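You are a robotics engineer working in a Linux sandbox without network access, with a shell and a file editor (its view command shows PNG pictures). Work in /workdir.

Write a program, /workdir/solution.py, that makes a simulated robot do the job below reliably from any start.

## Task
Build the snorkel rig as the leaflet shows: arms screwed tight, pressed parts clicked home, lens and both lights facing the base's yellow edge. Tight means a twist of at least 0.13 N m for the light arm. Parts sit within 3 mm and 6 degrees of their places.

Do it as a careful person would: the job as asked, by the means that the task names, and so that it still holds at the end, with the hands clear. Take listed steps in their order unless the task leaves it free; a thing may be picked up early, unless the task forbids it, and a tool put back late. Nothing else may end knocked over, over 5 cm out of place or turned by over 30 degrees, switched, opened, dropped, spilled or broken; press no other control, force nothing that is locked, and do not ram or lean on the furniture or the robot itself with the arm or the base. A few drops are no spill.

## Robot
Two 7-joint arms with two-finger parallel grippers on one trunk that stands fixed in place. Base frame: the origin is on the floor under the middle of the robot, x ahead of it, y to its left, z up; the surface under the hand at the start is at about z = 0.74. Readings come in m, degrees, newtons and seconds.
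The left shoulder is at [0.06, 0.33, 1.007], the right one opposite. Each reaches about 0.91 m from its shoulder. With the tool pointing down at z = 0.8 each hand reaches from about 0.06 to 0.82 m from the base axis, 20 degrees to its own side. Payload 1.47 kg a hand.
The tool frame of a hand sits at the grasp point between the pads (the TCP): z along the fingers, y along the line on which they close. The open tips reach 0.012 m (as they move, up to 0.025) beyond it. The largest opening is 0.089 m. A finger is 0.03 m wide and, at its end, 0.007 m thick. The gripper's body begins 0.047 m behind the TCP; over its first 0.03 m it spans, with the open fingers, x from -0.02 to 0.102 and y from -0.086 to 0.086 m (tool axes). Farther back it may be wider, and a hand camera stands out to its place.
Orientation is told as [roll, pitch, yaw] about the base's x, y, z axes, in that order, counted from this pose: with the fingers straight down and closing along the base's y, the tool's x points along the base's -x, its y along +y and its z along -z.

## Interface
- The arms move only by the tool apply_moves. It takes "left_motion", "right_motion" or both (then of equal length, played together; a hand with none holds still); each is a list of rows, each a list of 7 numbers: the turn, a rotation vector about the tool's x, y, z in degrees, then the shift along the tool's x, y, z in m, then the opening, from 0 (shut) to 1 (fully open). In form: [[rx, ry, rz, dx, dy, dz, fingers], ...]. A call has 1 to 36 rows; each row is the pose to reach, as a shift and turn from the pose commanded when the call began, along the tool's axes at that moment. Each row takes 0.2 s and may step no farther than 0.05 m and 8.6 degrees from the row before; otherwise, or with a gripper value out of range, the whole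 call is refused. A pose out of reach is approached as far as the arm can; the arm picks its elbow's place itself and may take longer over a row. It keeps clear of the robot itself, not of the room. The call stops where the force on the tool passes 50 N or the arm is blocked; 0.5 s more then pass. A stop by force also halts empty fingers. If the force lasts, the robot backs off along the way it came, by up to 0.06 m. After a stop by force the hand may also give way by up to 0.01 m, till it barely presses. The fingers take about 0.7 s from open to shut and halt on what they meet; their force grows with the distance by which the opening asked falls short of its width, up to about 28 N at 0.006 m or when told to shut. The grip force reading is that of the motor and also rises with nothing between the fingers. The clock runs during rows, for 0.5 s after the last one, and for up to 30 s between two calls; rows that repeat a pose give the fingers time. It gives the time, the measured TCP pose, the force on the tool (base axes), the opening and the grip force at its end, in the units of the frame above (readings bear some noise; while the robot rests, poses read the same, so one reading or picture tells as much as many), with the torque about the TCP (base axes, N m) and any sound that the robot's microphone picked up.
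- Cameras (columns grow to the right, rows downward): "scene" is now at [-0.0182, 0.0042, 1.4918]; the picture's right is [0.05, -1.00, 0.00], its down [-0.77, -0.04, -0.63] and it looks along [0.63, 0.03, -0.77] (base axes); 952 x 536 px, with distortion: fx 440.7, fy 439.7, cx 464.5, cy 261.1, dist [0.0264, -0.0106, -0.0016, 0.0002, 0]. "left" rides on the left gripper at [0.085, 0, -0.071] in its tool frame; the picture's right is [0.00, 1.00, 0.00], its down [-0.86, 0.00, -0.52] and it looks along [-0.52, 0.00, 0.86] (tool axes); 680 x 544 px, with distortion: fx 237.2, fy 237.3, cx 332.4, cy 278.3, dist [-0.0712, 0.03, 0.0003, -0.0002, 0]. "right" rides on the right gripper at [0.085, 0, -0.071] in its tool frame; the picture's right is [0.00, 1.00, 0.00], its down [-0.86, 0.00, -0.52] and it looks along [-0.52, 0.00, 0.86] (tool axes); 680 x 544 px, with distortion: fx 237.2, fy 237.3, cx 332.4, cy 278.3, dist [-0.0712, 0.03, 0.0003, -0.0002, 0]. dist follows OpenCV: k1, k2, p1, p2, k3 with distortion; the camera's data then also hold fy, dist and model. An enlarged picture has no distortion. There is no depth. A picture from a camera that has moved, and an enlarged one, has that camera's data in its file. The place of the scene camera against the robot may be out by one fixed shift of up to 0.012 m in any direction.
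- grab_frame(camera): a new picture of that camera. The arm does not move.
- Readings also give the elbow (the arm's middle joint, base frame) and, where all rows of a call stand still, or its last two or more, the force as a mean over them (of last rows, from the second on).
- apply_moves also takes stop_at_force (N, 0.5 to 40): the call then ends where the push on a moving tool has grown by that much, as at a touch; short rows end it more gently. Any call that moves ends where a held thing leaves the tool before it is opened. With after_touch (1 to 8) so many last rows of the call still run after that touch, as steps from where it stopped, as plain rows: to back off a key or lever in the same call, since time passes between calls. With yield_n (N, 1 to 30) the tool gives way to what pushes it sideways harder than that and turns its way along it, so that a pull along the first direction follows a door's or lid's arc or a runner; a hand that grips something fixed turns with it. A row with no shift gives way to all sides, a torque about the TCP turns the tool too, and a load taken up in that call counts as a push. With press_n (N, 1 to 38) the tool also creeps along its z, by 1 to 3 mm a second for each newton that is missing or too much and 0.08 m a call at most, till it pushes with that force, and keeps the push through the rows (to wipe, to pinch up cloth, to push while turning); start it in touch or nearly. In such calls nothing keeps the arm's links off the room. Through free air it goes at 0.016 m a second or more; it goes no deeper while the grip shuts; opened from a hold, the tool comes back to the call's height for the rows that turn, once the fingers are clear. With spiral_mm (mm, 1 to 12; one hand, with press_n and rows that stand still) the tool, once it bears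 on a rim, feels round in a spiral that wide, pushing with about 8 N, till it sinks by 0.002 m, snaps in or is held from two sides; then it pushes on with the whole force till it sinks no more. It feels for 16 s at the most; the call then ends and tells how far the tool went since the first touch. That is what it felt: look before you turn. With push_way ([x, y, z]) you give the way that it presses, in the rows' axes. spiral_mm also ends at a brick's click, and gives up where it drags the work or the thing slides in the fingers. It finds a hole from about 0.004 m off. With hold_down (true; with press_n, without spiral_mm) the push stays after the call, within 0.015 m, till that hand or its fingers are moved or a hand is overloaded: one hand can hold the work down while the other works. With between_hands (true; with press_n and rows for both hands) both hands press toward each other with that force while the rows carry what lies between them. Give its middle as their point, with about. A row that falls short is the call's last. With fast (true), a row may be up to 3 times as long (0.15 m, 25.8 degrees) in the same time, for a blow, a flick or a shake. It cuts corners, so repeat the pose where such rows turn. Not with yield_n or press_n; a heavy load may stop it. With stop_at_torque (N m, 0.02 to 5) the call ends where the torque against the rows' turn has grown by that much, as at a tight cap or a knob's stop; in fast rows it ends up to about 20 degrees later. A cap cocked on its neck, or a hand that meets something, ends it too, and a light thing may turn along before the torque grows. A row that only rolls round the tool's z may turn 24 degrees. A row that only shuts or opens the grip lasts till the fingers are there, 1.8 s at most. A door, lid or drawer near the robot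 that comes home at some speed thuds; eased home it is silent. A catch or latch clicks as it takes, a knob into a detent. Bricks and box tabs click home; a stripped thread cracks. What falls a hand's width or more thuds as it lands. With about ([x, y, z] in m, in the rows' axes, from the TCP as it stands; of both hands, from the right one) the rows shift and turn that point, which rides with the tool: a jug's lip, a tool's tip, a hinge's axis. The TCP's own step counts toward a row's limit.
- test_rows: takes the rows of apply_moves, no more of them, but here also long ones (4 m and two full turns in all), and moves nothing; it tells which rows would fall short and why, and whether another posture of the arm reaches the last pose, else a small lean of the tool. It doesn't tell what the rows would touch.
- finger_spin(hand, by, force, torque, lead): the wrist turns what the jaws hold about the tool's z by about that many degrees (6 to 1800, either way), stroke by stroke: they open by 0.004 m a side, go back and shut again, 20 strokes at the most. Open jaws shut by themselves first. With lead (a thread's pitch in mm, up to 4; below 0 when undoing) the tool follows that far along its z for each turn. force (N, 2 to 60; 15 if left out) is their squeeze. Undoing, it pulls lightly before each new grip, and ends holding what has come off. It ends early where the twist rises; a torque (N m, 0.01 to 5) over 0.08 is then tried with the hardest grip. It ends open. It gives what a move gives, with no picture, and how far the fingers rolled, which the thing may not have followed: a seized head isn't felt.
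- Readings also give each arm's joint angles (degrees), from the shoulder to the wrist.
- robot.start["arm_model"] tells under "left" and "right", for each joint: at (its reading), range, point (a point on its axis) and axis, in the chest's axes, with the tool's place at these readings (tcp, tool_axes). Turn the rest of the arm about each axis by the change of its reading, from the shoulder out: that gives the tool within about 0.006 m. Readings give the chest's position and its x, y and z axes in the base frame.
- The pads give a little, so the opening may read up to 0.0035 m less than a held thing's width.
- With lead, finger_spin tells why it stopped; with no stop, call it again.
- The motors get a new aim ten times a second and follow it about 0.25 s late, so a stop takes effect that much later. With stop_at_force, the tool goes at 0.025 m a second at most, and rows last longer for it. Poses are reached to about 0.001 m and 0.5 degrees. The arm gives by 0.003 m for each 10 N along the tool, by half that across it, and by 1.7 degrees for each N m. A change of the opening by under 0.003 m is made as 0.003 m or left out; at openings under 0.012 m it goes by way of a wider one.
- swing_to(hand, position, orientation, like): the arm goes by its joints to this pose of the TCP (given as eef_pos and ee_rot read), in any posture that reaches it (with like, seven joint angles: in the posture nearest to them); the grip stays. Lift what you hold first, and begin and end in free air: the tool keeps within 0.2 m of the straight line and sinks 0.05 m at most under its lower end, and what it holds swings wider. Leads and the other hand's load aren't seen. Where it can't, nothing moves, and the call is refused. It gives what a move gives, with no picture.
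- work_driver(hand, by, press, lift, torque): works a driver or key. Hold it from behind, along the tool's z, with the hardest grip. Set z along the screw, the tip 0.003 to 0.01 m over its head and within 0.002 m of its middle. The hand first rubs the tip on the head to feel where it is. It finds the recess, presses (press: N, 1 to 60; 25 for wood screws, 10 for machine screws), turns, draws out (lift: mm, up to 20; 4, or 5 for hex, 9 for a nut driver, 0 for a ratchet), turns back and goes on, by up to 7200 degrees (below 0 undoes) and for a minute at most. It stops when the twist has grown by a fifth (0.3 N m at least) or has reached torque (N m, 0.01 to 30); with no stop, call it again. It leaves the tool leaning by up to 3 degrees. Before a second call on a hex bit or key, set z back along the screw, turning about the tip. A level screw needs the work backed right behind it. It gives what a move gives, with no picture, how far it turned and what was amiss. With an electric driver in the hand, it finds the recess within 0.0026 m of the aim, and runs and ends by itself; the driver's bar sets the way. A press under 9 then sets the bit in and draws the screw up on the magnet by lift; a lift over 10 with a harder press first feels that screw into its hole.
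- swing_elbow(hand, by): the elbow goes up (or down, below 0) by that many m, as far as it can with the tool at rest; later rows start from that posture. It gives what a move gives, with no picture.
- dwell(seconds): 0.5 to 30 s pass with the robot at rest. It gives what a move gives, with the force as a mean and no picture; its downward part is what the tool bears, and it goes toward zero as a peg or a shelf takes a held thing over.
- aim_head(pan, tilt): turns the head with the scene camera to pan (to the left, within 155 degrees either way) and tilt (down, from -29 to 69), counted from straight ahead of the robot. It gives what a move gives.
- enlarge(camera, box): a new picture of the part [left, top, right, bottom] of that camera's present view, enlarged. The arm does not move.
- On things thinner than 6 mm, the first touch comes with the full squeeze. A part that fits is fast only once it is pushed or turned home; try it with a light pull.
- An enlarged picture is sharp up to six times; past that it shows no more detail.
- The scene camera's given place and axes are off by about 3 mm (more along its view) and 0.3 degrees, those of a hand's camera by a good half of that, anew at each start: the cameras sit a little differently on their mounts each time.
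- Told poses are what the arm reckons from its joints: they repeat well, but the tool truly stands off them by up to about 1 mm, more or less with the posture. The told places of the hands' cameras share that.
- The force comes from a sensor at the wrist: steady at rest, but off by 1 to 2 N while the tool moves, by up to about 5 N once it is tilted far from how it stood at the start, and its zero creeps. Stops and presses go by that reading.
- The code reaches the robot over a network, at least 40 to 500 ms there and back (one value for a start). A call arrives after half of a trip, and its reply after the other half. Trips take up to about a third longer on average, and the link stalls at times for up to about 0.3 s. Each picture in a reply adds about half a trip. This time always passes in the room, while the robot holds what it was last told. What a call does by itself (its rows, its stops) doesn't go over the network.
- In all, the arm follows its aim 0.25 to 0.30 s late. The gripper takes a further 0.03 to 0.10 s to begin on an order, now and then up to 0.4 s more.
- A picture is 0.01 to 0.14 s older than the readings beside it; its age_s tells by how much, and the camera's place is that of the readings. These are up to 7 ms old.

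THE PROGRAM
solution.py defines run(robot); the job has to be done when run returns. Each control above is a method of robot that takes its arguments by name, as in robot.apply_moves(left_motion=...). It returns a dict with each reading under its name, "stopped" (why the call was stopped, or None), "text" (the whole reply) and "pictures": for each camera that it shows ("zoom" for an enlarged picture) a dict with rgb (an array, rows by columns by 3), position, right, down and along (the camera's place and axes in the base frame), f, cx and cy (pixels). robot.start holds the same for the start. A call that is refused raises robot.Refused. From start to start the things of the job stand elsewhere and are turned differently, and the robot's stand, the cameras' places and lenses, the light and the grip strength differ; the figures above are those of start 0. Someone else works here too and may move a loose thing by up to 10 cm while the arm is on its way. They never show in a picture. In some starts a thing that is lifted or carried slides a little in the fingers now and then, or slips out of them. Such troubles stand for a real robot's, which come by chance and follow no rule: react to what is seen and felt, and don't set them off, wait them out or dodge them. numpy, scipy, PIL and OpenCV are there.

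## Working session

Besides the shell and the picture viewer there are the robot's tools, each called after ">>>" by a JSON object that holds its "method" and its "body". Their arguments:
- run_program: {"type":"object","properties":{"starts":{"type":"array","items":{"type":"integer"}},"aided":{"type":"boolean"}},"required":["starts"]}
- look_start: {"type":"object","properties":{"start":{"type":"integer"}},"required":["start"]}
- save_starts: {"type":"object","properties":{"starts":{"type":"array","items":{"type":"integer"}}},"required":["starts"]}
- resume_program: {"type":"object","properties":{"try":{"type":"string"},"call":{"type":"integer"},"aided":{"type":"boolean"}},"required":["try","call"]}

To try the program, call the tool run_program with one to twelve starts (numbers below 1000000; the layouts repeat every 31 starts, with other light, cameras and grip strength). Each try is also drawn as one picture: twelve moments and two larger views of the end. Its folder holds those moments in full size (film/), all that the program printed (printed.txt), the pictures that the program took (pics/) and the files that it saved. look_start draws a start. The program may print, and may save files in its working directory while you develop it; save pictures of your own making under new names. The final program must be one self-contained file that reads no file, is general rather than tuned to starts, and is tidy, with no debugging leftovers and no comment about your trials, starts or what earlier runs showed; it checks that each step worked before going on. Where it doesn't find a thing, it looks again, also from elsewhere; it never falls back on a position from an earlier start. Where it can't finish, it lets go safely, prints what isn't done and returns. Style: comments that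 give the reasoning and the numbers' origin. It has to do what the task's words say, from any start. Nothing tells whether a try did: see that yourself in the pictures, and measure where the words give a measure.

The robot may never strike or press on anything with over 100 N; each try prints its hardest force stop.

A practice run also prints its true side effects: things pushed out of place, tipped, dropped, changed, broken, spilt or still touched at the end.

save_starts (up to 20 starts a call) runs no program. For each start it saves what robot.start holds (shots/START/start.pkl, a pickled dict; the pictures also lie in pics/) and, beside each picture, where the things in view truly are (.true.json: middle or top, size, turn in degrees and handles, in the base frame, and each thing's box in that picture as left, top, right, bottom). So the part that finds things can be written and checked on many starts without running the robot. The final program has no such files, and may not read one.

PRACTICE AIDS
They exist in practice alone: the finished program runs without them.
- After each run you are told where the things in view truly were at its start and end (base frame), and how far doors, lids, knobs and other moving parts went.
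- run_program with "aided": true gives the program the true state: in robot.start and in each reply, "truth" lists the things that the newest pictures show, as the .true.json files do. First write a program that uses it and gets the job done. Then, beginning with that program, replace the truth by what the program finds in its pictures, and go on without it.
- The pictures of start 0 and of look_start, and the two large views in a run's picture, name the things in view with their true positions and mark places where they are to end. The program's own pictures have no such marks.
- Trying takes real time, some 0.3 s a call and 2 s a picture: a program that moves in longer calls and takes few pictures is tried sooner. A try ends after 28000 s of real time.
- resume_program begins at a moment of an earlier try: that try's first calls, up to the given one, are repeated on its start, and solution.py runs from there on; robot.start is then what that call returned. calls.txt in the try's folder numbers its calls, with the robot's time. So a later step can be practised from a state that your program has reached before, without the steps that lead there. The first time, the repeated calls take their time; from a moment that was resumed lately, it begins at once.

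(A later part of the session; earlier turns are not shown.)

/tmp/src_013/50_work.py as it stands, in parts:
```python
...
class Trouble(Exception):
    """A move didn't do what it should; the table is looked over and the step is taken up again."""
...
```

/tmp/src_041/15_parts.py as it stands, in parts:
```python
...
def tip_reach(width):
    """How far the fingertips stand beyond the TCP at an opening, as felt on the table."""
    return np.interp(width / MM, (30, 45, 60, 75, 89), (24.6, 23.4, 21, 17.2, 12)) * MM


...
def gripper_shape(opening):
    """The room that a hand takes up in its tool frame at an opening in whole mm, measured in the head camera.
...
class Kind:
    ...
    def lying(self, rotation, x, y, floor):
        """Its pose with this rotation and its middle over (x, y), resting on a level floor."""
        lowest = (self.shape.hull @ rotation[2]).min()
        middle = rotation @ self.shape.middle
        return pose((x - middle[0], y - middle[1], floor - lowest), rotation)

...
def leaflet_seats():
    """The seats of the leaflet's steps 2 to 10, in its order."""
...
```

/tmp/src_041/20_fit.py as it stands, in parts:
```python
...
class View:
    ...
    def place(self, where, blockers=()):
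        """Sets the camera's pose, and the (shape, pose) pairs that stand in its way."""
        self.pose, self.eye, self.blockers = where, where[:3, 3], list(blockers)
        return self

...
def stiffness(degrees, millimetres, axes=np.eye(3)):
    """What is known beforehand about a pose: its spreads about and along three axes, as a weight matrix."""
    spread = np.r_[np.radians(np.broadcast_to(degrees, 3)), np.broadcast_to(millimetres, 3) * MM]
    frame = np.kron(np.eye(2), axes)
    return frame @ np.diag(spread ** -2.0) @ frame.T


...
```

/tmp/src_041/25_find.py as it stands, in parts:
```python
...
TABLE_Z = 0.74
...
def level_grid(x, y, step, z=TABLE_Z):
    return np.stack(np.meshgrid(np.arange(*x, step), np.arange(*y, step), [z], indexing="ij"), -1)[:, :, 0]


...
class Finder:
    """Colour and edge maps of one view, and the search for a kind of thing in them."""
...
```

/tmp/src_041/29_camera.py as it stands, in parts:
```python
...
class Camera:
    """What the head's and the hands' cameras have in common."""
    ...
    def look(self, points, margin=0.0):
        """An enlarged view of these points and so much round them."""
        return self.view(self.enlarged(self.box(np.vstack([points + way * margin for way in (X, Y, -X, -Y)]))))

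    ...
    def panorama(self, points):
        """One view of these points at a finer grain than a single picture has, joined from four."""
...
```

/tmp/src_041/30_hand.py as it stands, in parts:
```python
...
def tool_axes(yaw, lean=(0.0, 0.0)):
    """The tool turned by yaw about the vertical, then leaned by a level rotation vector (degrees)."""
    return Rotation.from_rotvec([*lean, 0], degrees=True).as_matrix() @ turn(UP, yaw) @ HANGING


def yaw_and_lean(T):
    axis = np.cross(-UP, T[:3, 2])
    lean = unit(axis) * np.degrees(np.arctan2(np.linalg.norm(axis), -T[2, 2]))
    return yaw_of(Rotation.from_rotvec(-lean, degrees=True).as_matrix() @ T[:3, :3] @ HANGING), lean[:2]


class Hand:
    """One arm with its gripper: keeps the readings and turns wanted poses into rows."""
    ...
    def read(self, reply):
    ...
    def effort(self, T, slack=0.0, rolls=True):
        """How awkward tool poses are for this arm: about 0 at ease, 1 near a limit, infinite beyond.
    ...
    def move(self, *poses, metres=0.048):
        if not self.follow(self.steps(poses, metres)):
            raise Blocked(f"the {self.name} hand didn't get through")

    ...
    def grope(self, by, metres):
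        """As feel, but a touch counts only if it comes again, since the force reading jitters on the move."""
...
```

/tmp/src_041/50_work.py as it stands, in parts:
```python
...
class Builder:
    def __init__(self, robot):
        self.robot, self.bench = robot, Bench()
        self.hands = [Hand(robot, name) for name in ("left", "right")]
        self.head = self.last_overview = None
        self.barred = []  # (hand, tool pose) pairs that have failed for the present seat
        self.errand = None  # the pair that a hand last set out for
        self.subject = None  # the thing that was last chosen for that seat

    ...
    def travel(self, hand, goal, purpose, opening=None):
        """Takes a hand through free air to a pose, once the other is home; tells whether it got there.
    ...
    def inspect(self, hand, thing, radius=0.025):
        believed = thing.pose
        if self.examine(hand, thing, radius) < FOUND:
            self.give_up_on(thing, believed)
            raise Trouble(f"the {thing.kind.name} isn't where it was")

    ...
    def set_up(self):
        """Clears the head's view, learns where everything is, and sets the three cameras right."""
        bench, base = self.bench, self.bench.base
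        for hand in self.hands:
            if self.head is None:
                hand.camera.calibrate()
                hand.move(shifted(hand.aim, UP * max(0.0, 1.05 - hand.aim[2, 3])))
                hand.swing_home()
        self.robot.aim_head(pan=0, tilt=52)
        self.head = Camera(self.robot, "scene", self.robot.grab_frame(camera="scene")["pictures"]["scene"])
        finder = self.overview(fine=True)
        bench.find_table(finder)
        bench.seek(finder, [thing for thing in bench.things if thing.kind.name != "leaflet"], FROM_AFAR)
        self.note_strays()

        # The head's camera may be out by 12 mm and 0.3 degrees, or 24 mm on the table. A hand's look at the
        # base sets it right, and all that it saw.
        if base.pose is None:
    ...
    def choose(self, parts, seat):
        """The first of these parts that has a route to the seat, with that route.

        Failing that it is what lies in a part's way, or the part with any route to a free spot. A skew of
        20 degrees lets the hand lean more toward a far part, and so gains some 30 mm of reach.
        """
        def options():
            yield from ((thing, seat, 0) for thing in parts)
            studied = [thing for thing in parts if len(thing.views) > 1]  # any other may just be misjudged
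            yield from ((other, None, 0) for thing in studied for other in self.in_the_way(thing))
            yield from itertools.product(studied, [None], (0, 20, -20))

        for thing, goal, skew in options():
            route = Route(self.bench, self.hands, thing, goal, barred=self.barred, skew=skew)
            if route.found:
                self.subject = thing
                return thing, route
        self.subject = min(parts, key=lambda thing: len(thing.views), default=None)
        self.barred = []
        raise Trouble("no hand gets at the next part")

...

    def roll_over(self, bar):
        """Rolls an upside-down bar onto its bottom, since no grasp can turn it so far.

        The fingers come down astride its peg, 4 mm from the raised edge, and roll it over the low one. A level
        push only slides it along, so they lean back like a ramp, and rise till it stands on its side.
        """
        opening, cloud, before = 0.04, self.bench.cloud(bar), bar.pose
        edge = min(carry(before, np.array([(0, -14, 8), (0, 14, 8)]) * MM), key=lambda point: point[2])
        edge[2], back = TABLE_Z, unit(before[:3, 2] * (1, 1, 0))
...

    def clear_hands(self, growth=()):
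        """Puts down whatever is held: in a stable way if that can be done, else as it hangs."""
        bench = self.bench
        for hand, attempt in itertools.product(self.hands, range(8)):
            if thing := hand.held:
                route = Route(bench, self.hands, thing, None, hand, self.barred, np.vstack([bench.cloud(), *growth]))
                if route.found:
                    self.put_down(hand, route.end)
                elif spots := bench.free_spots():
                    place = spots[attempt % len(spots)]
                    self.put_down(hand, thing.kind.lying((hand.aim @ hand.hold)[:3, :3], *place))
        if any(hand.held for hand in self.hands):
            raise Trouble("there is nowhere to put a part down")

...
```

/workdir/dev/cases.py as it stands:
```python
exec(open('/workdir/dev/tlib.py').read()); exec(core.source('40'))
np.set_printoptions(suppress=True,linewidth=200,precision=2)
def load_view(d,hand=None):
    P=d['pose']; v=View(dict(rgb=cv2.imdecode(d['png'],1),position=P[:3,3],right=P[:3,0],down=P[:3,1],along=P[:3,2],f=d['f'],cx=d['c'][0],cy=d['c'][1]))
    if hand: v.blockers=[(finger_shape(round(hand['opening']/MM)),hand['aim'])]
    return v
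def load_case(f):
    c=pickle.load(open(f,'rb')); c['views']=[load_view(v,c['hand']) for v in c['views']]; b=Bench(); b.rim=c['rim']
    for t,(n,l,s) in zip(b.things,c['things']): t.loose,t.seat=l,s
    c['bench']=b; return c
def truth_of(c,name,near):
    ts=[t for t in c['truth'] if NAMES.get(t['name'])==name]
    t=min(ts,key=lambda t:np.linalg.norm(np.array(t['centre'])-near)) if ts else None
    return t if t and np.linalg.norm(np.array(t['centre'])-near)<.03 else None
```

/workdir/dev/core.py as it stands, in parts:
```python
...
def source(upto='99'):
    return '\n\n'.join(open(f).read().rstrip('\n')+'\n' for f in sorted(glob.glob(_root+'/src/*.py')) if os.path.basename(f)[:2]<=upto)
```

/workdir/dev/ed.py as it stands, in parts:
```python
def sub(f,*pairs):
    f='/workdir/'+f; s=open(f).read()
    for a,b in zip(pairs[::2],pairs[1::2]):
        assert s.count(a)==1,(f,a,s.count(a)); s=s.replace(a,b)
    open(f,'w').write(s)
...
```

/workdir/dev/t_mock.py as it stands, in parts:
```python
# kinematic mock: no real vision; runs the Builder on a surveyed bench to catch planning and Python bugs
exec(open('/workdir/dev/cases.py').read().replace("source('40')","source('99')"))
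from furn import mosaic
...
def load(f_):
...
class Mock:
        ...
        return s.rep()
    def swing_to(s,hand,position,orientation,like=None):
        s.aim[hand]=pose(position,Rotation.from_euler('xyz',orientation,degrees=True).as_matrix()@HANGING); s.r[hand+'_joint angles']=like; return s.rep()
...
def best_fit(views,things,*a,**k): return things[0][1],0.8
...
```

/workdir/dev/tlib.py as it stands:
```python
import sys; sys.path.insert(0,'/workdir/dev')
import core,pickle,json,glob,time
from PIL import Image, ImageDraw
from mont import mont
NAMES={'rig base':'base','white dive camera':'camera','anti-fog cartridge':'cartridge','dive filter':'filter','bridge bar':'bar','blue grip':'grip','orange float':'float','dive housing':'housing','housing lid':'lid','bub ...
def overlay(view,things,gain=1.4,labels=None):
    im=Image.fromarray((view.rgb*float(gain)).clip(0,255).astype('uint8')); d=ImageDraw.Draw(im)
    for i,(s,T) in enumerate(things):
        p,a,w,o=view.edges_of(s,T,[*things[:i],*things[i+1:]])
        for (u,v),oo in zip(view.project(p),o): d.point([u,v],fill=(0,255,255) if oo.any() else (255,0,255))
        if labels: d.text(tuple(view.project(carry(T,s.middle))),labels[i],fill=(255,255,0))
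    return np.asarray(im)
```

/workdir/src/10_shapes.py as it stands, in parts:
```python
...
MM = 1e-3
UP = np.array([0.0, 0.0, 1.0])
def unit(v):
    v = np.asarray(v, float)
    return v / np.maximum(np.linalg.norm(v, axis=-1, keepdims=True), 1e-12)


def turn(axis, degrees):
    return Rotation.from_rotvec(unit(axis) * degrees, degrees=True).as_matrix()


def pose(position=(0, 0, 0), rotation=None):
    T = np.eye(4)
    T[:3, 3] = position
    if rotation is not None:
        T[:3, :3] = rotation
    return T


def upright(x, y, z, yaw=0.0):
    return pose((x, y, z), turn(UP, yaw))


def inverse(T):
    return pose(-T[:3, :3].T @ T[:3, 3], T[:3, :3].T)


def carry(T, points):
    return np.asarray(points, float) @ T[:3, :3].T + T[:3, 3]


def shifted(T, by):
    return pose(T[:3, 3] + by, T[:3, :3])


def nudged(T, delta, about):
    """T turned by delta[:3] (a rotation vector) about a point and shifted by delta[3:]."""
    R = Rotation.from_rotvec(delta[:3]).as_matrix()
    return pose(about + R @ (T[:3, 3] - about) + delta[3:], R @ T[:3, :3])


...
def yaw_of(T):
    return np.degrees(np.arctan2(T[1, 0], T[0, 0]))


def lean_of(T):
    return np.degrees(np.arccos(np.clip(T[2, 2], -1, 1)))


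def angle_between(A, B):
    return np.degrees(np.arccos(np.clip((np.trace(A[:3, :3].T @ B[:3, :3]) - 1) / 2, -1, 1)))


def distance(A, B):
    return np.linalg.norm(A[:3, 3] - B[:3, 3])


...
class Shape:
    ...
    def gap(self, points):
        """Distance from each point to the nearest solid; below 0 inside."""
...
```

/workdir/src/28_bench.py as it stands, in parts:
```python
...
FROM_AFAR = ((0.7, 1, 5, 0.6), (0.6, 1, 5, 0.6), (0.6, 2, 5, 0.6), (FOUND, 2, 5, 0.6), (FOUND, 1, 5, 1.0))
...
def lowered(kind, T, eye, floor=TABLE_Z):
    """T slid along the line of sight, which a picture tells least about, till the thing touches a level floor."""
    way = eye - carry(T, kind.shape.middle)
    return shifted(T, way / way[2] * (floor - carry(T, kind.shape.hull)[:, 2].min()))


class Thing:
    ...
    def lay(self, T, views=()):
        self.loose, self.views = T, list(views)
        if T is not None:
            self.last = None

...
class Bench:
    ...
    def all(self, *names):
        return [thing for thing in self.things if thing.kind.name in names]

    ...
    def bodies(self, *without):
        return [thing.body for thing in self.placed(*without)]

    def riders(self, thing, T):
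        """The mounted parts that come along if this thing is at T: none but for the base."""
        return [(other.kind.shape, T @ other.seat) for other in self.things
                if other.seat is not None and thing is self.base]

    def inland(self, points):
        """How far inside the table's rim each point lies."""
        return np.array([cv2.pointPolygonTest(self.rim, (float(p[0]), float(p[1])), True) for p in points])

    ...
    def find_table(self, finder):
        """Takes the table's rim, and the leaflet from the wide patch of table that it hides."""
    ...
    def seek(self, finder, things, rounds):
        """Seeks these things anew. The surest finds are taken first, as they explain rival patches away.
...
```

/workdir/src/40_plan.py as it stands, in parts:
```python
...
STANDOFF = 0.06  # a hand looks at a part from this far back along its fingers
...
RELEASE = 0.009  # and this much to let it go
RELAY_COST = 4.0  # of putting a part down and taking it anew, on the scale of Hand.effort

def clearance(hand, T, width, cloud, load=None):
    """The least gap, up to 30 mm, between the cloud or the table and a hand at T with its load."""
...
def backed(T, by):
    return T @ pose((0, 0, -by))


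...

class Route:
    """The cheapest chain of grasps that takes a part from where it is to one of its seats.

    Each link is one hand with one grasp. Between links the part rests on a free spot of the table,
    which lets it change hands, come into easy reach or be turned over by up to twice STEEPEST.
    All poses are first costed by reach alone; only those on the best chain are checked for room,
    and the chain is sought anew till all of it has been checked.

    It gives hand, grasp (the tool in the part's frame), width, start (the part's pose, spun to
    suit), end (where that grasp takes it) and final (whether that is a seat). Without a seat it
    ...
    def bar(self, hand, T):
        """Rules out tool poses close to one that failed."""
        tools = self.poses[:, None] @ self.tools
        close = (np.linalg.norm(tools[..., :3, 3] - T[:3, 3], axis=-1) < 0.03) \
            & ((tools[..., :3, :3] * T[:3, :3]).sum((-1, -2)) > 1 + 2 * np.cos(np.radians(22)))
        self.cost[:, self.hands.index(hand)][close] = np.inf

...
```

```bash
cd /workdir && ls runs/041_start199/film | tail -5; tail -8 runs/041_start199/calls.txt; sed -n 1,200p src/15_parts.py
```

```text
07_248s.png
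08_294s.png
09_345s.png
10_427s.png
11_484s.png
262 467.8 s test_rows
263 470.7 s apply_moves
264 471.7 s apply_moves
265 471.8 s enlarge
266 472.7 s test_rows
267 476.7 s apply_moves
268 476.8 s enlarge
269 483.9 s apply_moves
# ----------------------------------------------------------------------------------------------
# The parts of the kit
#
# Sizes are in mm, measured on the kit with the hand cameras. Each part's frame stands on its
# bottom with z up, x along the base and -y toward the yellow edge, as the leaflet has it.
# ----------------------------------------------------------------------------------------------

# Hue and its tolerance (degrees), then the ranges of saturation and value, measured on the kit
# with each camera's colours scaled so that the green table reads TABLE_RGB. The greys have no hue:
# they are told from the table by their tint and from each other mostly by their outlines.
TABLE_RGB = np.array([146.0, 160.0, 140.0])
COLOURS = {
    "orange": (24, 7, (0.80, 1.0), (0.15, 1.0)),
    "wood": (26, 7, (0.45, 0.76), (0.15, 0.8)),
    "red": (4, 11, (0.45, 1.0), (0.15, 1.0)),
    "yellow": (47, 7, (0.50, 1.0), (0.25, 1.0)),
    "green": (78, 18, (0.46, 1.0), (0.10, 1.0)),
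    "teal": (173, 18, (0.38, 1.0), (0.10, 0.8)),
    "blue": (213, 12, (0.45, 1.0), (0.10, 1.0)),
    "purple": (280, 18, (0.27, 1.0), (0.10, 0.9)),
    "black": (0, 180, (0.0, 1.0), (0.0, 0.20)),
    "slate": (0, 180, (0.0, 0.25), (0.08, 0.40)),
    "steel": (0, 180, (0.0, 0.24), (0.2, 1.0)),
    "clear": (0, 180, (0.0, 0.16), (0.28, 0.65)),
    "white": (0, 180, (0.0, 0.17), (0.36, 1.0)),
}
COLOUR_INDEX = {name: i for i, name in enumerate(COLOURS)}


def base_shape(s):
    s.box((-125, 125), (-40, 40), (0, 10), "slate", 1.5).box((-70, 70), (-42, -35.5), (4.7, 10.2), "yellow", 0.3)
    for side in (-1, 1):
        s.rod(5, (10, 100), "steel", (100 * side, 0, 0)).rod(4, (100, 114), "steel", (100 * side, 0, 0), chamfer=1.15)
        s.box((44.2 * side, 47.2 * side), (-20.2, 20.2), (8, 17), "steel", 0.3)
    s.box((-47.2, 47.2), (20.2, 23.2), (8, 17), "steel", 0.3)
    for x in ((-47.2, -32.5), (16.5, 47.2)):
        s.box(x, (-23.2, -20.2), (8, 17), "steel", 0.3)


def housing_shape(s):
    for side in (-1, 1):
        s.box((-43, 43), (19 * side, 15.8 * side), (0, 42), "clear", 0.4)
        s.box((43 * side, 39.8 * side), (-15.8, 15.8), (0, 42), "clear", 0.4)
        s.box((-8 + 21.4 * side, -8 + 19.2 * side), (-32, -19), (0, 30), "black", 0.3)
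        for y in ((-32, -29.6), (-23.6, -19)):
            s.box((-8 + 14.5 * side, -8 + 19.2 * side), y, (0, 30), "black", 0.3)
    s.box((23.85, 26.5), (-15.8, 15.8), (3.2, 40), "clear", 0.4)
    s.box((-39.8, 39.8), (-15.8, 15.8), (0, 3.2), "clear", weight=0)
    s.box((-27.2, 11.2), (-32, -19), (0, 3.2), "black", 0.3)
    s.rod(14.2, (-23.5, -19), None, (-8, 0, 21), axis=1, weight=0.3)


def camera_shape(s):
    s.box((-31, 31), (-12.1, 15), (0, 52), "white", 2.9)
    s.rod(5, (51, 52.4), "red", (18, 1.5, 0)).rod(11.3, (-14.6, -11), "black", (1.5, 0, 20), axis=1)
    s.box((-25, 25), (14, 15.2), (8, 44), "black", weight=0.3)


def cartridge_shape(s):
    s.box((-6, 6), (-14.5, 14.5), (0, 52), "purple", 1.2)


def lid_shape(s):
    s.box((-46.7, 46.7), (-22.7, 22.7), (0, 22.8), "teal", 1.0)
    s.box((-21.5, 21.5), (-11.6, 11.6), (22, 25.7), "black", 0.3)


def filter_shape(s):
    s.box((-17.5, 17.5), (-2.55, 2.55), (0, 35.3), "red", 0.5).box((-10.5, 10.5), (-2.45, 2.45), (34.5, 68), "red", 0.5)


def grip_shape(s):
    s.turned([(0, 0), (13.6, 0), (15, 1.4), (15, 84.6), (5.4, 84.6), (0, 84.6)], "blue")


def bar_shape(s):
    s.box((-116, 116), (-14, 14), (0, 8), "steel", 0.7).rod(4.9, (8, 17), "steel", chamfer=0.8)
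    for x in (-100, 100):
        s.rod(5.9, (7.9, 8.05), None, (x, 0, 0))


def arm_shape(s):
    s.rod(13, (0, 15.5)).rod(7.87, (15.5, 103.1), "black").rod(5, (103.1, 114.2), "steel", chamfer=1.2)


def float_shape(s):
    s.turned([(0, 0), (22, 0), (23, 1), (23, 41), (22, 42), (9.8, 42), (8.6, 40.8), (0, 40.8)], "orange")


def level_shape(s):
    s.rod(13.1, (0, 6.6), "black").rod(13, (6.6, 14.9), "green")
    s.rod(13.1, (14.9, 16.4), chamfer=0.7).rod(11, (16.3, 16.5), "green")


def light_shape(s):
    barrel = [(0, -30.5), (14.4, -30.5), (16, -29), (16, 28), (13, 31), (0, 31)]
    s.turned(barrel, "yellow", (0, 0, 29), axis=1).rod(16.4, (-29, -16), "black", (0, 0, 29), axis=1)
    s.turned([(0, 0), (10.1, 0), (11, 0.9), (11, 20), (0, 20)], "black").rod(5.3, (-0.05, 0.1))


def stand_shape(s):
    s.box((-35, 35), (-25, 25), (0, 16), "wood", 0.5)


def board_shape(s):
    s.box((-70, 70), (-98, 98), (0, 12), "wood", 1.0)


def rest_shape(s):
    s.box((-59, 59), (-11, 11), (0, 4), "wood")
    for x in (-65, 65):
        s.box((x - 6, x + 6), (-25, 25), (0, 14), "wood", 0.5)


def leaflet_shape(s):
    s.box((-212.5, 212.5), (0, 3), (0, 303), "white")
    for depth in (15, 40, 70, 100):  # the wedge that it leans on, in steps
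        s.box((-210, 210), (3, depth), (0.6 * depth, 300 - 1.73 * depth), weight=0)


def tip_reach(width):
    """How far the fingertips stand beyond the TCP at an opening, as felt on the table."""
    return np.interp(width / MM, (30, 45, 60, 75, 89), (24.6, 23.4, 21, 17.2, 12)) * MM


@functools.cache
def finger_shape(opening):
    """Both fingers in the tool frame at an opening in whole mm, as the hand cameras show them on average:
    pad, plate and rib, whose edges are exact, and the links behind them, which only hide things."""
    half, tip = opening / 2, tip_reach(opening * MM) / MM - 1.4

    def build(s):
        for side in (-1, 1):
            s.box((-14.5, 14.8), (side * half, side * (half + 2.6)), (tip - 36, tip + 0.1), None, 0.3)
            s.box((-14.7, 15.3), (side * (half + 2.4), side * (half + 7.6)), (tip - 39, tip - 0.1), None, 0.5)
            s.box((-8, 8.2), (side * (half + 7), side * (half + 13.7)), (tip - 39, tip - 6), None, 0.3)
            s.box((-15, 15), (side * (half + 2), side * (half + 40)), (tip - 70, tip - 32), weight=0)
    return Shape(build, 1.0)


@functools.cache
def gripper_shape(opening):
    """The room that a hand takes up in its tool frame at an opening in whole mm, measured in the head camera.

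    All but the fingers is drawn some 5 mm too large, since it is known less well.
    """
    half, tip = opening / 2, tip_reach(opening * MM) / MM
    elbow, elbow_z = 57 + 0.41 * opening, -33 - 0.33 * opening

    def build(s):
        for side in (-1, 1):
            s.box((-15, 15), (side * half, side * (half + 7.5)), (tip - 39, tip))
            s.box((-8, 8), (side * (half + 7), side * (half + 13.5)), (tip - 55, tip - 8))
            s.box((-15, 15), (side * half, side * (half + 17)), (tip - 58, tip - 37))
            s.box((-12, 12), (side * (half + 15), side * (half + elbow + 15) / 2), (-90, tip - 42))
            s.box((-12, 12), (side * 40, side * elbow), (-100, (tip - 42 + elbow_z) / 2))
        s.box((-30, 30), (-55, 55), (-80, -44)).box((-59, 42), (-55, 55), (-135, -75))
        s.box((68, 114), (-20, 20), (-105, -55)).box((30, 95), (-20, 20), (-128, -85))
        s.rod(60, (-310, -130))
    return Shape(build, 200.0)


X, Y, Z = np.eye(3)
BLOCK_SIDES = (Y, -Y, X, -X, Z)
DEPTHS = np.array([5.5, 8.5, 11.5, 16, 22, 30, 42]) * MM  # how far the tips may pass over a face
HAND_EYE = np.array([0.085, 0, -0.071])  # a hand's camera in its tool frame, by the robot's description


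def resting(down):
    """The rotation that lays a part with this direction of its own pointing down."""
    return Rotation.align_vectors([-UP], [unit(down)])[0].as_matrix()


class Kind:
    """One sort of thing: its shapes, the colour to seek it by, the ways it can lie and be held.

    period is the turn about its z after which it is the same again (0 if round); a tube is also the
    same upside down. usual and fallen name its own directions that may point down as it is laid out,
    and after a fall; it is put down only in a stable way. raised is how high its holder stands it.
    askew names an axis about which it may lie rolled, a soft kind gives in the jaws, and from the
    blind side its turn can't be told. likenesses are turns (rotation vectors, about its middle or
    a pivot) that leave its outline much as it was, but not the marks on its faces.

    A pinch is a closing axis and the block (x, y, z ranges) between the two faces that the pads
    may press on; on a round part these faces are lines. The first pinch is the best.
    """

    def __init__(self, name, build, colour, count=1, period=360, usual=(-Z,), fallen=(), stable=(), pinches=(),
                 raised=0.0, tube=False, askew=(), soft=False, blind=(0, 0, 0), likenesses=(), pivot=None):
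        self.name, self.colour, self.count, self.period = name, colour, count, period
        self.raised, self.askew, self.soft = raised * MM, askew, soft
        self.usual, self.fallen = [resting(d) for d in usual], [resting(d) for d in fallen]
        self.stable = [resting(d) for d in stable] or self.usual + self.fallen
        self.tumbled = [resting(turn(UP, round_about) @ turn(Y, over) @ -Z)
                        for over in range(22, 180 if fallen and not tube else 90, 22)
                        for round_about in spaced(0, period, 25 / np.sin(np.radians(over)))]
        self.shape = Shape(build, 2.0 if name != "leaflet" else 8.0)
        self.rough = Shape(build, min(max(3.0, self.shape.radius / MM / 20), 8.0))
        self.cloud = np.vstack([self.rough.hull[::2], self.rough.patches[:, :3]])
        self.spins = [pose(rotation=turn(UP, angle)) for angle in range(0, 360, period or 15)]
```

View /workdir/runs/041_start199/film.png

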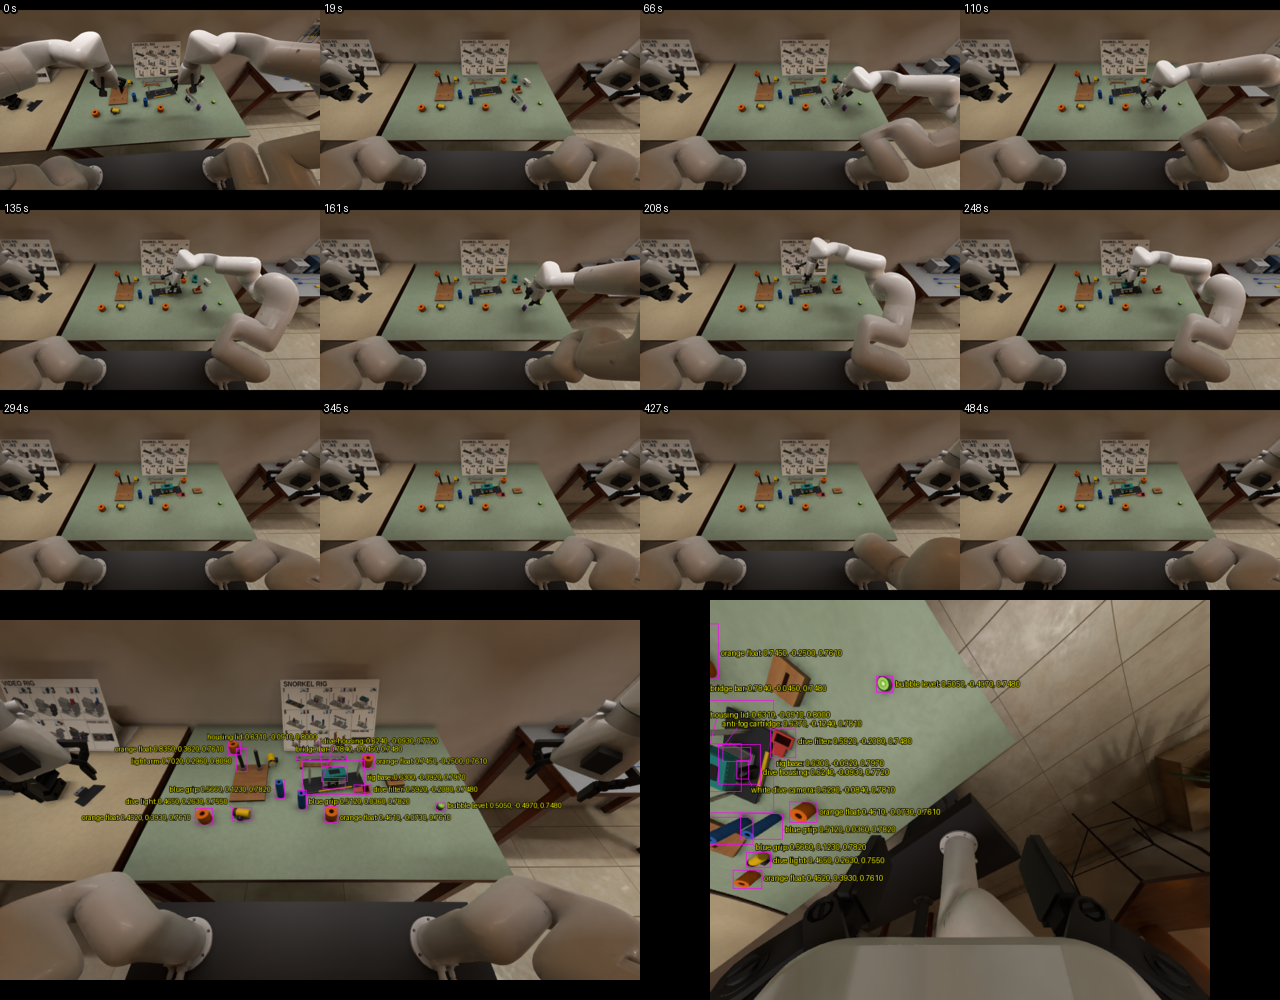

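```bash
cd /workdir && cp -r src /tmp/src_041A && python3 - <<'EOF'
exec(open('/workdir/dev/ed.py').read())
f='src/50_work.py'
s=open(f).read()
a=s.index("    def roll_over(self, bar):"); b=s.index("    def clear_hands(self")
new='''    def push(self, thing, opening, strokes):
        """Pushes a thing by the first stroke that has room; tells whether there was one.

        A stroke is the tool poses to go through, and where they should leave the thing.
        """
        cloud, before = self.bench.cloud(thing), thing.pose
        for way, after in strokes:
            over = backed(way[0], STANDOFF)
            for hand in sorted(self.hands, key=lambda each: each.effort(over)):
                roomy = all(np.isfinite(hand.effort(T)) and clearance(hand, T, opening, cloud) > 1.2 * MM
                            for T in (*way, over, backed(way[-1], STANDOFF)))
                if roomy and self.travel(hand, over, way[0], opening):
                    self.inspect(hand, thing)
                    if distance(thing.pose, before) < 3 * MM and angle_between(thing.pose, before) < 6:
                        if not hand.grope(STANDOFF * way[0][:3, 2], 0.004):
                            hand.move(*way[1:], metres=0.003)
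                            thing.lay(after)
                        hand.move(backed(hand.aim, STANDOFF), metres=0.02)
                        self.inspect(hand, thing)
                    return True
        return False

    def roll_over(self, bar):
        """Rolls an upside-down bar onto its bottom, since no grasp can turn it so far."""
        if not self.push(bar, ASTRIDE, rolling_strokes(bar.pose)):
            raise Trouble("the bar lies upside down where no hand gets at it")

'''
open(f,'w').write(s[:a]+new+s[b:])
sub(f,'''        20 degrees lets the hand lean more toward a far part, and so gains some 30 mm of reach.
''','''        20 degrees lets the hand lean more toward a far part, and so gains some 30 mm of reach.
        A part that no grasp fits at all is shoved into the open for the next attempt.
''','''        self.barred = []
        raise Trouble("no hand gets at the next part")
''','''        if seat and parts and len(self.subject.views) > 1:
            self.push(self.subject, SHUT, shoving_strokes(self.bench, self.subject))
        self.barred = []
        raise Trouble("no hand gets at the next part")
''')
f='src/40_plan.py'
sub(f,'''RELAY_COST =''','''ASTRIDE, SHUT = 0.04, 0.002  # openings for a push: round the bar's peg, and as one finger
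RELAY_COST =''','''class Route:
''','''def rolling_strokes(bar):
    """Strokes that roll a bar over from this upside-down pose.

    The fingers come down astride its peg, 4 mm from the raised edge, and roll it over the low one. A level
    push only slides it along, so they lean back like a ramp, and rise till it stands on its side.
    """
    edge = min(carry(bar, np.array([(0, -14, 8), (0, 14, 8)]) * MM), key=lambda point: point[2])
    edge[2], back = TABLE_Z, unit(bar[:3, 2] * (1, 1, 0))
    for lean, yaw in itertools.product((20, 10), (90, 270)):
        # The leading corner of the 30 mm wide fingers goes by places so many mm from the low edge.
        axes = tool_axes(yaw_of(bar) + yaw, lean * np.cross(UP, back)[:2])
        tcp = edge + 0.015 * np.sign(axes[:, 0] @ back) * axes[:, 0] - tip_reach(ASTRIDE) * axes[:, 2]
        low = 3 + 30 * np.sin(np.radians(lean))
        way = [pose(tcp + (away * back + height * UP) * MM, axes)
               for away, height in ((23, low), (17, low), (10, 22), (-20, 24))]
        yield way, upright(*(edge - 22 * MM * back), yaw_of(bar))


def shoving_strokes(bench, thing):
    """Strokes that shove a part 50 mm to where it has more room, and on the way bring it no nearer to anything.

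    The shut fingers' lowest corner heads for its middle, just over the table, the base, or the board or stand.
    """
    if thing.kind.raised and lean_of(thing.pose) < 20:  # it stands in its holder
        return
    points, middle, fingers = carry(thing.pose, thing.kind.cloud), thing.middle, gripper_shape(round(SHUT / MM))
    room = {}
    for heading in range(0, 360, 15):
        shifts = np.linspace(0, 0.05, 11)[:, None] * turn(UP, heading)[:, 0]
        gaps = [min(shape.gap(carry(inverse(P), points + by)).min() for shape, P in bench.bodies(thing))
                for by in shifts]
        free = min(gaps) > np.clip(gaps[0], -1.5 * MM, 3 * MM) - MM
        if free and gaps[-1] > gaps[0] + 0.008 and bench.inland([middle + shifts[-1]])[0] > 0.06:
            room[heading] = gaps[-1]
    for lean, heading, height in itertools.product((0, 20, 40), sorted(room, key=room.get, reverse=True), (3, 12, 18)):
        ahead, aside = turn(UP, heading)[:, :2].T
        level = np.r_[middle[:2], TABLE_Z + height * MM]
        met = points[(points[:, 2] > level[2] + 1.5 * MM) & (np.abs((points - level) @ aside) < 6 * MM)]
        for toward, yaw in itertools.product(range(0, 360, 45 if lean else 360), (90, 270, 0, 180)) if len(met) else ():
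            axes = tool_axes(heading + yaw, lean * turn(UP, toward)[:2, 0])
            corners = fingers.hull @ axes.T
            lowest = corners[corners[:, 2] < corners[:, 2].min() + MM].mean(0)
            touch = pose(level + ((met - level) @ ahead).min() * ahead - lowest, axes)
            for behind in np.arange(0.004, 0.04, 0.004):
                start = shifted(touch, -behind * ahead)
                if all(fingers.gap(carry(inverse(backed(start, by)), points)).min() > 3 * MM for by in (0, 0.02)):
                    way = [shifted(start, far * ahead) for far in np.linspace(0, 0.054, 7)]
                    yield way, shifted(thing.pose, 0.05 * ahead)
                    break


class Route:
''')
EOF
cat > /tmp/d199.py <<'EOF'
exec(open('/workdir/dev/cases.py').read().replace("source('40')","source('99')"))
import json,time
R='runs/041_start199'
calls=[l.split() for l in open(R+'/calls.txt')]; en=[int(c[0]) for c in calls if c[3]=='enlarge']
zs=sorted(glob.glob(R+'/pics/*_zoom.png'),key=lambda f:int(f.split('/')[-1].split('_')[0])); M=dict(zip(en,zs))
def pic(f):
    p=json.load(open(f[:-3]+'json')); p['rgb']=cv2.imread(f)[...,::-1].copy(); return p
heads=[c for c in en if json.load(open(M[c][:-3]+'json'))['position'][2]>1.4]
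class Rob:
    q=[]
    def enlarge(s,camera,box): return {'pictures':{'zoom':pic(M[s.q.pop(0)])}}
sc=sorted(glob.glob(R+'/pics/*_scene.png'))[-1]
rob=Rob(); head=Camera(rob,'scene',pic(sc))
b=Bench()
zone=level_grid((0.2,1.11),(-0.75,0.76),0.1).reshape(-1,3)
def F(cs):
    rob.q=list(cs); v=head.panorama(zone) if len(cs)>1 else head.look(zone)
    return Finder(v,head.table_rgb,np.array([.6,0,TABLE_Z]))
def sh(T): return '[%.1f %.1f %.1f] y%.1f l%.1f'%(*T[:3,3]*1e3,yaw_of(T),lean_of(T))
print(heads)
f0=F(heads[:4]); b.find_table(f0); b.seek(f0,[b.base],FROM_AFAR); print(sh(b.base.pose))
seats=leaflet_seats()
for s in seats[:4]:
    t=next(t for t in b.all(s.kind.name) if t.seat is None); t.seat=s.place; s.thing=t
END=upright(.630,-.092,TABLE_Z,yaw_of(b.base.pose))
v=F([163,164,165,166]).view; shifts=level_grid(*[(-24*MM,25*MM)]*2,6*MM,0).reshape(-1,3)
T,met=best_fit([v],[(b.base.kind.shape,END),*b.riders(b.base,END)],shifts,stiffness(.5,8),5*MM,[]); print('head',met,sh(T))
END=upright(.630,-.092,TABLE_Z,yaw_of(T))
head.whole.place(END@inverse(T)@v.pose); b.base.lay(END)
f=F([163,164,165,166]); b.find_table(f)
b.all('filter')[0].last=upright(.592,-.208,TABLE_Z)
b.seek(f,[t for t in b.things if t.seat is None and t is not b.base and t.kind.name!='leaflet'],FROM_AFAR)
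for t in b.things: print(t.kind.name, t.pose is not None and sh(t.pose), t.pose is not None and t.middle.round(3))
pickle.dump(dict(rim=b.rim,things=[(t.kind.name,t.loose,t.seat) for t in b.things],views=[],hand=None),open('/tmp/c199.pkl','wb'))
EOF
time OMP_NUM_THREADS=1 python3 /tmp/d199.py; sed -n 1,40p dev/t_mock.py | cut -c1-220
```

```text
[11, 12, 13, 14, 19, 20, 33, 34, 35, 36, 37, 74, 95, 117, 147, 162, 163, 164, 165, 166, 176, 185, 195, 205, 214, 224, 233, 242, 251, 261]
[633.3 -88.3 740.0] y-79.9 l0.1
head 0.6023825634253648 [627.9 -87.4 745.3] y-79.7 l0.1
base [630.0 -92.0 740.0] y-79.7 l0.0 [ 0.63 -0.09  0.8 ]
leaflet [836.4 -81.3 742.8] y-89.0 l30.3 [ 0.96 -0.08  0.85]
float [448.9 394.8 740.0] y-0.0 l0.1 [0.45 0.4  0.76]
float [744.4 -250.3 740.0] y0.0 l0.1 [ 0.74 -0.25  0.76]
float [836.8 365.5 740.0] y0.0 l0.0 [0.84 0.36 0.76]
float [458.8 -74.1 740.0] y-0.0 l0.1 [ 0.46 -0.07  0.76]
grip [509.5 36.0 740.0] y-0.0 l0.2 [0.51 0.04 0.78]
grip [564.1 123.4 740.1] y-0.0 l0.3 [0.56 0.12 0.78]
lid [630.0 -92.0 787.2] y-79.7 l0.0 [ 0.63 -0.09  0.8 ]
cartridge [635.9 -124.6 754.8] y-79.7 l0.0 [ 0.64 -0.12  0.78]
level [503.5 -498.4 740.0] y-0.0 l0.0 [ 0.5  -0.5   0.75]
light [440.4 266.8 751.1] y171.0 l79.5 [0.46 0.26 0.76]
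light [764.2 153.8 751.3] y-74.5 l80.0 [0.76 0.17 0.76]
filter [592.2 -243.2 744.7] y4.0 l85.7 [ 0.59 -0.21  0.75]
board [629.4 259.1 740.1] y92.6 l0.3 [0.63 0.26 0.75]
stand [632.8 -350.7 740.0] y96.1 l0.2 [ 0.63 -0.35  0.75]
rest [737.4 -19.3 740.0] y89.9 l0.0 [ 0.74 -0.02  0.75]
arm [704.7 227.2 752.0] y-0.0 l0.0 [0.7  0.23 0.81]
arm [702.4 298.0 752.0] y0.0 l0.1 [0.7  0.3  0.81]
bar [783.2 -43.7 741.4] y90.7 l3.5 [ 0.78 -0.04  0.75]
camera [628.6 -84.1 754.8] y-79.7 l0.0 [ 0.63 -0.08  0.78]
housing [630.0 -92.0 751.0] y-79.7 l0.0 [ 0.62 -0.09  0.77]
# kinematic mock: no real vision; runs the Builder on a surveyed bench to catch planning and Python bugs
exec(open('/workdir/dev/cases.py').read().replace("source('40')","source('99')"))
from furn import mosaic
import os
def load(f_):
    if 'cases' in f_: return load_case(f_)['bench']
    d=pickle.load(open(f_,'rb')); c=f_+'.bench2'; b=Bench()
    if not os.path.exists(c):
        v=View(mosaic(d['tiles']) if 'tiles' in d else d['pic']); f=Finder(v,table_colour(v),np.array([.6,0,.74])); b.find_table(f); b.seek(f,[t for t in b.things if t.pose is None],FROM_AFAR)
        pickle.dump((b.rim,[t.loose for t in b.things]),open(c,'wb'))
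    b.rim,L=pickle.load(open(c,'rb'))
    for t,l in zip(b.things,L): t.loose=l
    return b
class Mock:
    class Refused(Exception): pass
    def __init__(s):
        s.start=pickle.load(open('shots/0/start.pkl','rb')); s.r=dict(s.start); s.t=0; s.aim={}
        for h in('left','right'): s.aim[h]=pose(s.r[h+'_eef_pos'],HANGING)
    def rep(s,**k):
        for h,T in s.aim.items():
            s.r[h+'_eef_pos']=T[:3,3]; s.r[h+'_ee_rot']=Rotation.from_matrix(T[:3,:3]@HANGING).as_euler('xyz',degrees=True)
        s.r['stopped']=None; s.r['text']='twist'; return dict(s.r,heard='snap',**k)
    def test_rows(s,**k):
        assert all(len(v)<=36 for v in k.values()); return dict(text='every row is in reach')
    def apply_moves(s,**k):
        for h in('left','right'):
            rows=k.get(h+'_motion')
            if rows:
                A=s.aim[h]; prev=A; assert len(rows)<=36
                for r in rows:
                    T=A@pose(r[3:6],Rotation.from_rotvec(r[:3],degrees=True).as_matrix())
                    assert distance(T,prev)<=.05 and angle_between(T,prev)<=8.6,(distance(T,prev),angle_between(T,prev)); prev=T; s.t+=.2
                s.aim[h]=T; s.r[h+'_opening']=max(r[6]*.089,s.width if r[6]==0 else 0); s.t+=.8
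                hd=B.hands[h=='right']; j=list(s.r[h+'_joint angles']); j[6]=hd.side*hd.roll(T); s.r[h+'_joint angles']=j
        return s.rep()
    def swing_to(s,hand,position,orientation,like=None):
        s.aim[hand]=pose(position,Rotation.from_euler('xyz',orientation,degrees=True).as_matrix()@HANGING); s.r[hand+'_joint angles']=like; return s.rep()
    def finger_spin(s,hand,**k): s.aim[hand]=shifted(s.aim[hand],-.003*UP); return s.rep(stopped='torque',**{'fingers rolled':1080})
    def aim_head(s,**k): return s.rep()
    def dwell(s,**k): return s.rep()
real	0m22.609s
user	0m22.161s
sys	0m0.380s
```

```bash
cd /workdir && cat > /tmp/s199.py <<'EOF'
exec(open('/workdir/dev/cases.py').read().replace("source('40')","source('99')"))
import time
b=load_case('/tmp/c199.pkl')['bench']
class Rob: start=pickle.load(open('shots/0/start.pkl','rb'))
hands=[Hand(Rob,n) for n in('left','right')]
f=b.all('filter')[0]
def tryit(thing):
    t0=time.time(); cloud=b.cloud(thing); n=0
    for way,after in shoving_strokes(b,thing):
        n+=1; over=backed(way[0],STANDOFF)
        for hand in sorted(hands,key=lambda e:e.effort(over)):
            if all(np.isfinite(hand.effort(T)) and clearance(hand,T,SHUT,cloud)>1.2*MM for T in (*way,over,backed(way[-1],STANDOFF))):
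                old=thing.pose; thing.lay(after); r=Route(b,hands,thing,None).found; thing.lay(old)
                return 'n %d t %.1f'%(n,time.time()-t0),hand.name,(way[0][:3,3]*1e3).round(),((after-thing.pose)[:3,3]*1e3).round(),[np.round(x) for x in yaw_and_lean(way[0])],'route after',r
    return 'none',n,round(time.time()-t0,1)
print('route',Route(b,hands,f,None).found); print(tryit(f))
P=f.pose
# tilt it so that it leans on the base with its tab end
for tilt in (10,15,20):
    low=carry(P,np.array([0,0,0])); T=nudged(P,np.r_[np.radians(tilt-4)*P[:3,0],0,0,0],low)
    if carry(T,[0,0,.06])[2]<low[2]: T=nudged(P,np.r_[-np.radians(tilt-4)*P[:3,0],0,0,0],low)
    T=lowered(f.kind,T,carry(T,f.kind.shape.middle)+UP); f.lay(T)
    print(tilt,'gap',b.base.kind.shape.gap(carry(inverse(b.base.pose)@T,f.kind.cloud)).min().round(4),'route',Route(b,hands,f,None).found,tryit(f))
f.lay(P)
# random parts lying hard against the base
rng=np.random.default_rng(0)
for i in range(40):
    t=b.all(rng.choice(['filter','grip','float','level','light','arm']))[0]; old=t.pose; k=t.kind
    R=turn(UP,rng.uniform(0,360))@k.fallen[rng.integers(len(k.fallen))] if k.fallen else k.usual[0]
    d=turn(UP,rng.uniform(0,360))[:,0]; c=b.base.pose[:3,3]+b.base.pose[:3,0]*rng.uniform(-.1,.1)
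    for r in np.arange(0,.3,.001):
        T=k.lying(R,*(c+r*d)[:2],TABLE_Z)
        if min(s.gap(carry(inverse(Q)@T,k.cloud)).min() for s,Q in b.bodies(t))>.0005: break
    t.lay(T)
    if not Route(b,hands,t,None).found: print(k.name,t.middle.round(3),round(lean_of(T)),tryit(t))
    t.lay(old)
EOF
time OMP_NUM_THREADS=1 python3 /tmp/s199.py
```

```text
route True
('n 331 t 26.0', 'right', array([ 621., -263.,  771.]), array([-25.,  43.,   0.]), [np.float64(120.0), array([20., -0.])], 'route after', True)
10 gap 0.0042 route True ('n 61 t 32.5', 'right', array([ 623., -243.,  777.]), array([-35.,  35.,   0.]), [np.float64(-135.0), array([ 0., -0.])], 'route after', True)
15 gap 0.0051 route True ('n 69 t 3.6', 'right', array([ 624., -246.,  777.]), array([-35.,  35.,   0.]), [np.float64(-135.0), array([ 0., -0.])], 'route after', True)
20 gap 0.006 route True ('n 65 t 2.3', 'right', array([ 628., -234.,  777.]), array([-43.,  25.,   0.]), [np.float64(-120.0), array([ 0., -0.])], 'route after', True)
arm [0.67 0.02 0.75] 93 ('none', 453, 5.4)
arm [ 0.74 -0.2   0.75] 93 ('none', 0, 0.7)
light [ 0.69 -0.13  0.76] 0 ('none', 337, 5.5)
grip [0.91 0.04 0.76] 90 ('none', 0, 0.7)
arm [0.56 0.03 0.75] 93 ('none', 0, 0.6)
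grip [0.66 0.04 0.76] 90 ('n 18 t 1.2', 'left', array([672.,  -9., 777.]), array([-13.,  48.,   0.]), [np.float64(15.0), array([ 0., -0.])], 'route after', True)
filter [ 0.67 -0.23  0.74] 90 ('n 73 t 6.3', 'right', array([ 700., -217.,  772.]), array([-43., -25.,   0.]), [np.float64(-60.0), array([40., -0.])], 'route after', True)
light [0.57 0.06 0.76] 169 ('none', 342, 4.9)
light [0.87 0.07 0.76] 169 ('none', 0, 1.0)
filter [ 0.58 -0.1   0.76] 90 ('n 1889 t 25.4', 'left', array([571., -43., 776.]), array([  0., -50.,   0.]), [np.float64(90.0), array([ -0., -40.])], 'route after', True)
level [ 0.69 -0.12  0.75] 90 ('n 69 t 2.7', 'right', array([ 691., -153.,  783.]), array([ 0., 50.,  0.]), [np.float64(180.0), array([ 0., -0.])], 'route after', False)
level [ 0.68 -0.04  0.75] 90 ('n 33 t 2.9', 'right', array([675., -64., 783.]), array([ 0., 50.,  0.]), [np.float64(180.0), array([ 0., -0.])], 'route after', False)
filter [0.61 0.07 0.74] 90 ('n 133 t 11.9', 'left', array([582.,  47., 769.]), array([43., 25.,  0.]), [np.float64(120.0), array([-14.,  14.])], 'route after', True)
level [ 0.67 -0.    0.75] 90 ('n 10 t 2.2', 'right', array([657.,  20., 783.]), array([ 25., -43.,   0.]), [np.float64(-150.0), array([ 0., -0.])], 'route after', False)
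filter [ 0.59 -0.12  0.76] 90 ('n 1821 t 45.4', 'left', array([ 603., -171.,  784.]), array([-25.,  43.,   0.]), [np.float64(120.0), array([ -0., -40.])], 'route after', True)
filter [0.57 0.04 0.74] 90 ('none', 200, 2.8)
real	6m34.431s
user	6m32.743s
sys	0m0.852s
```

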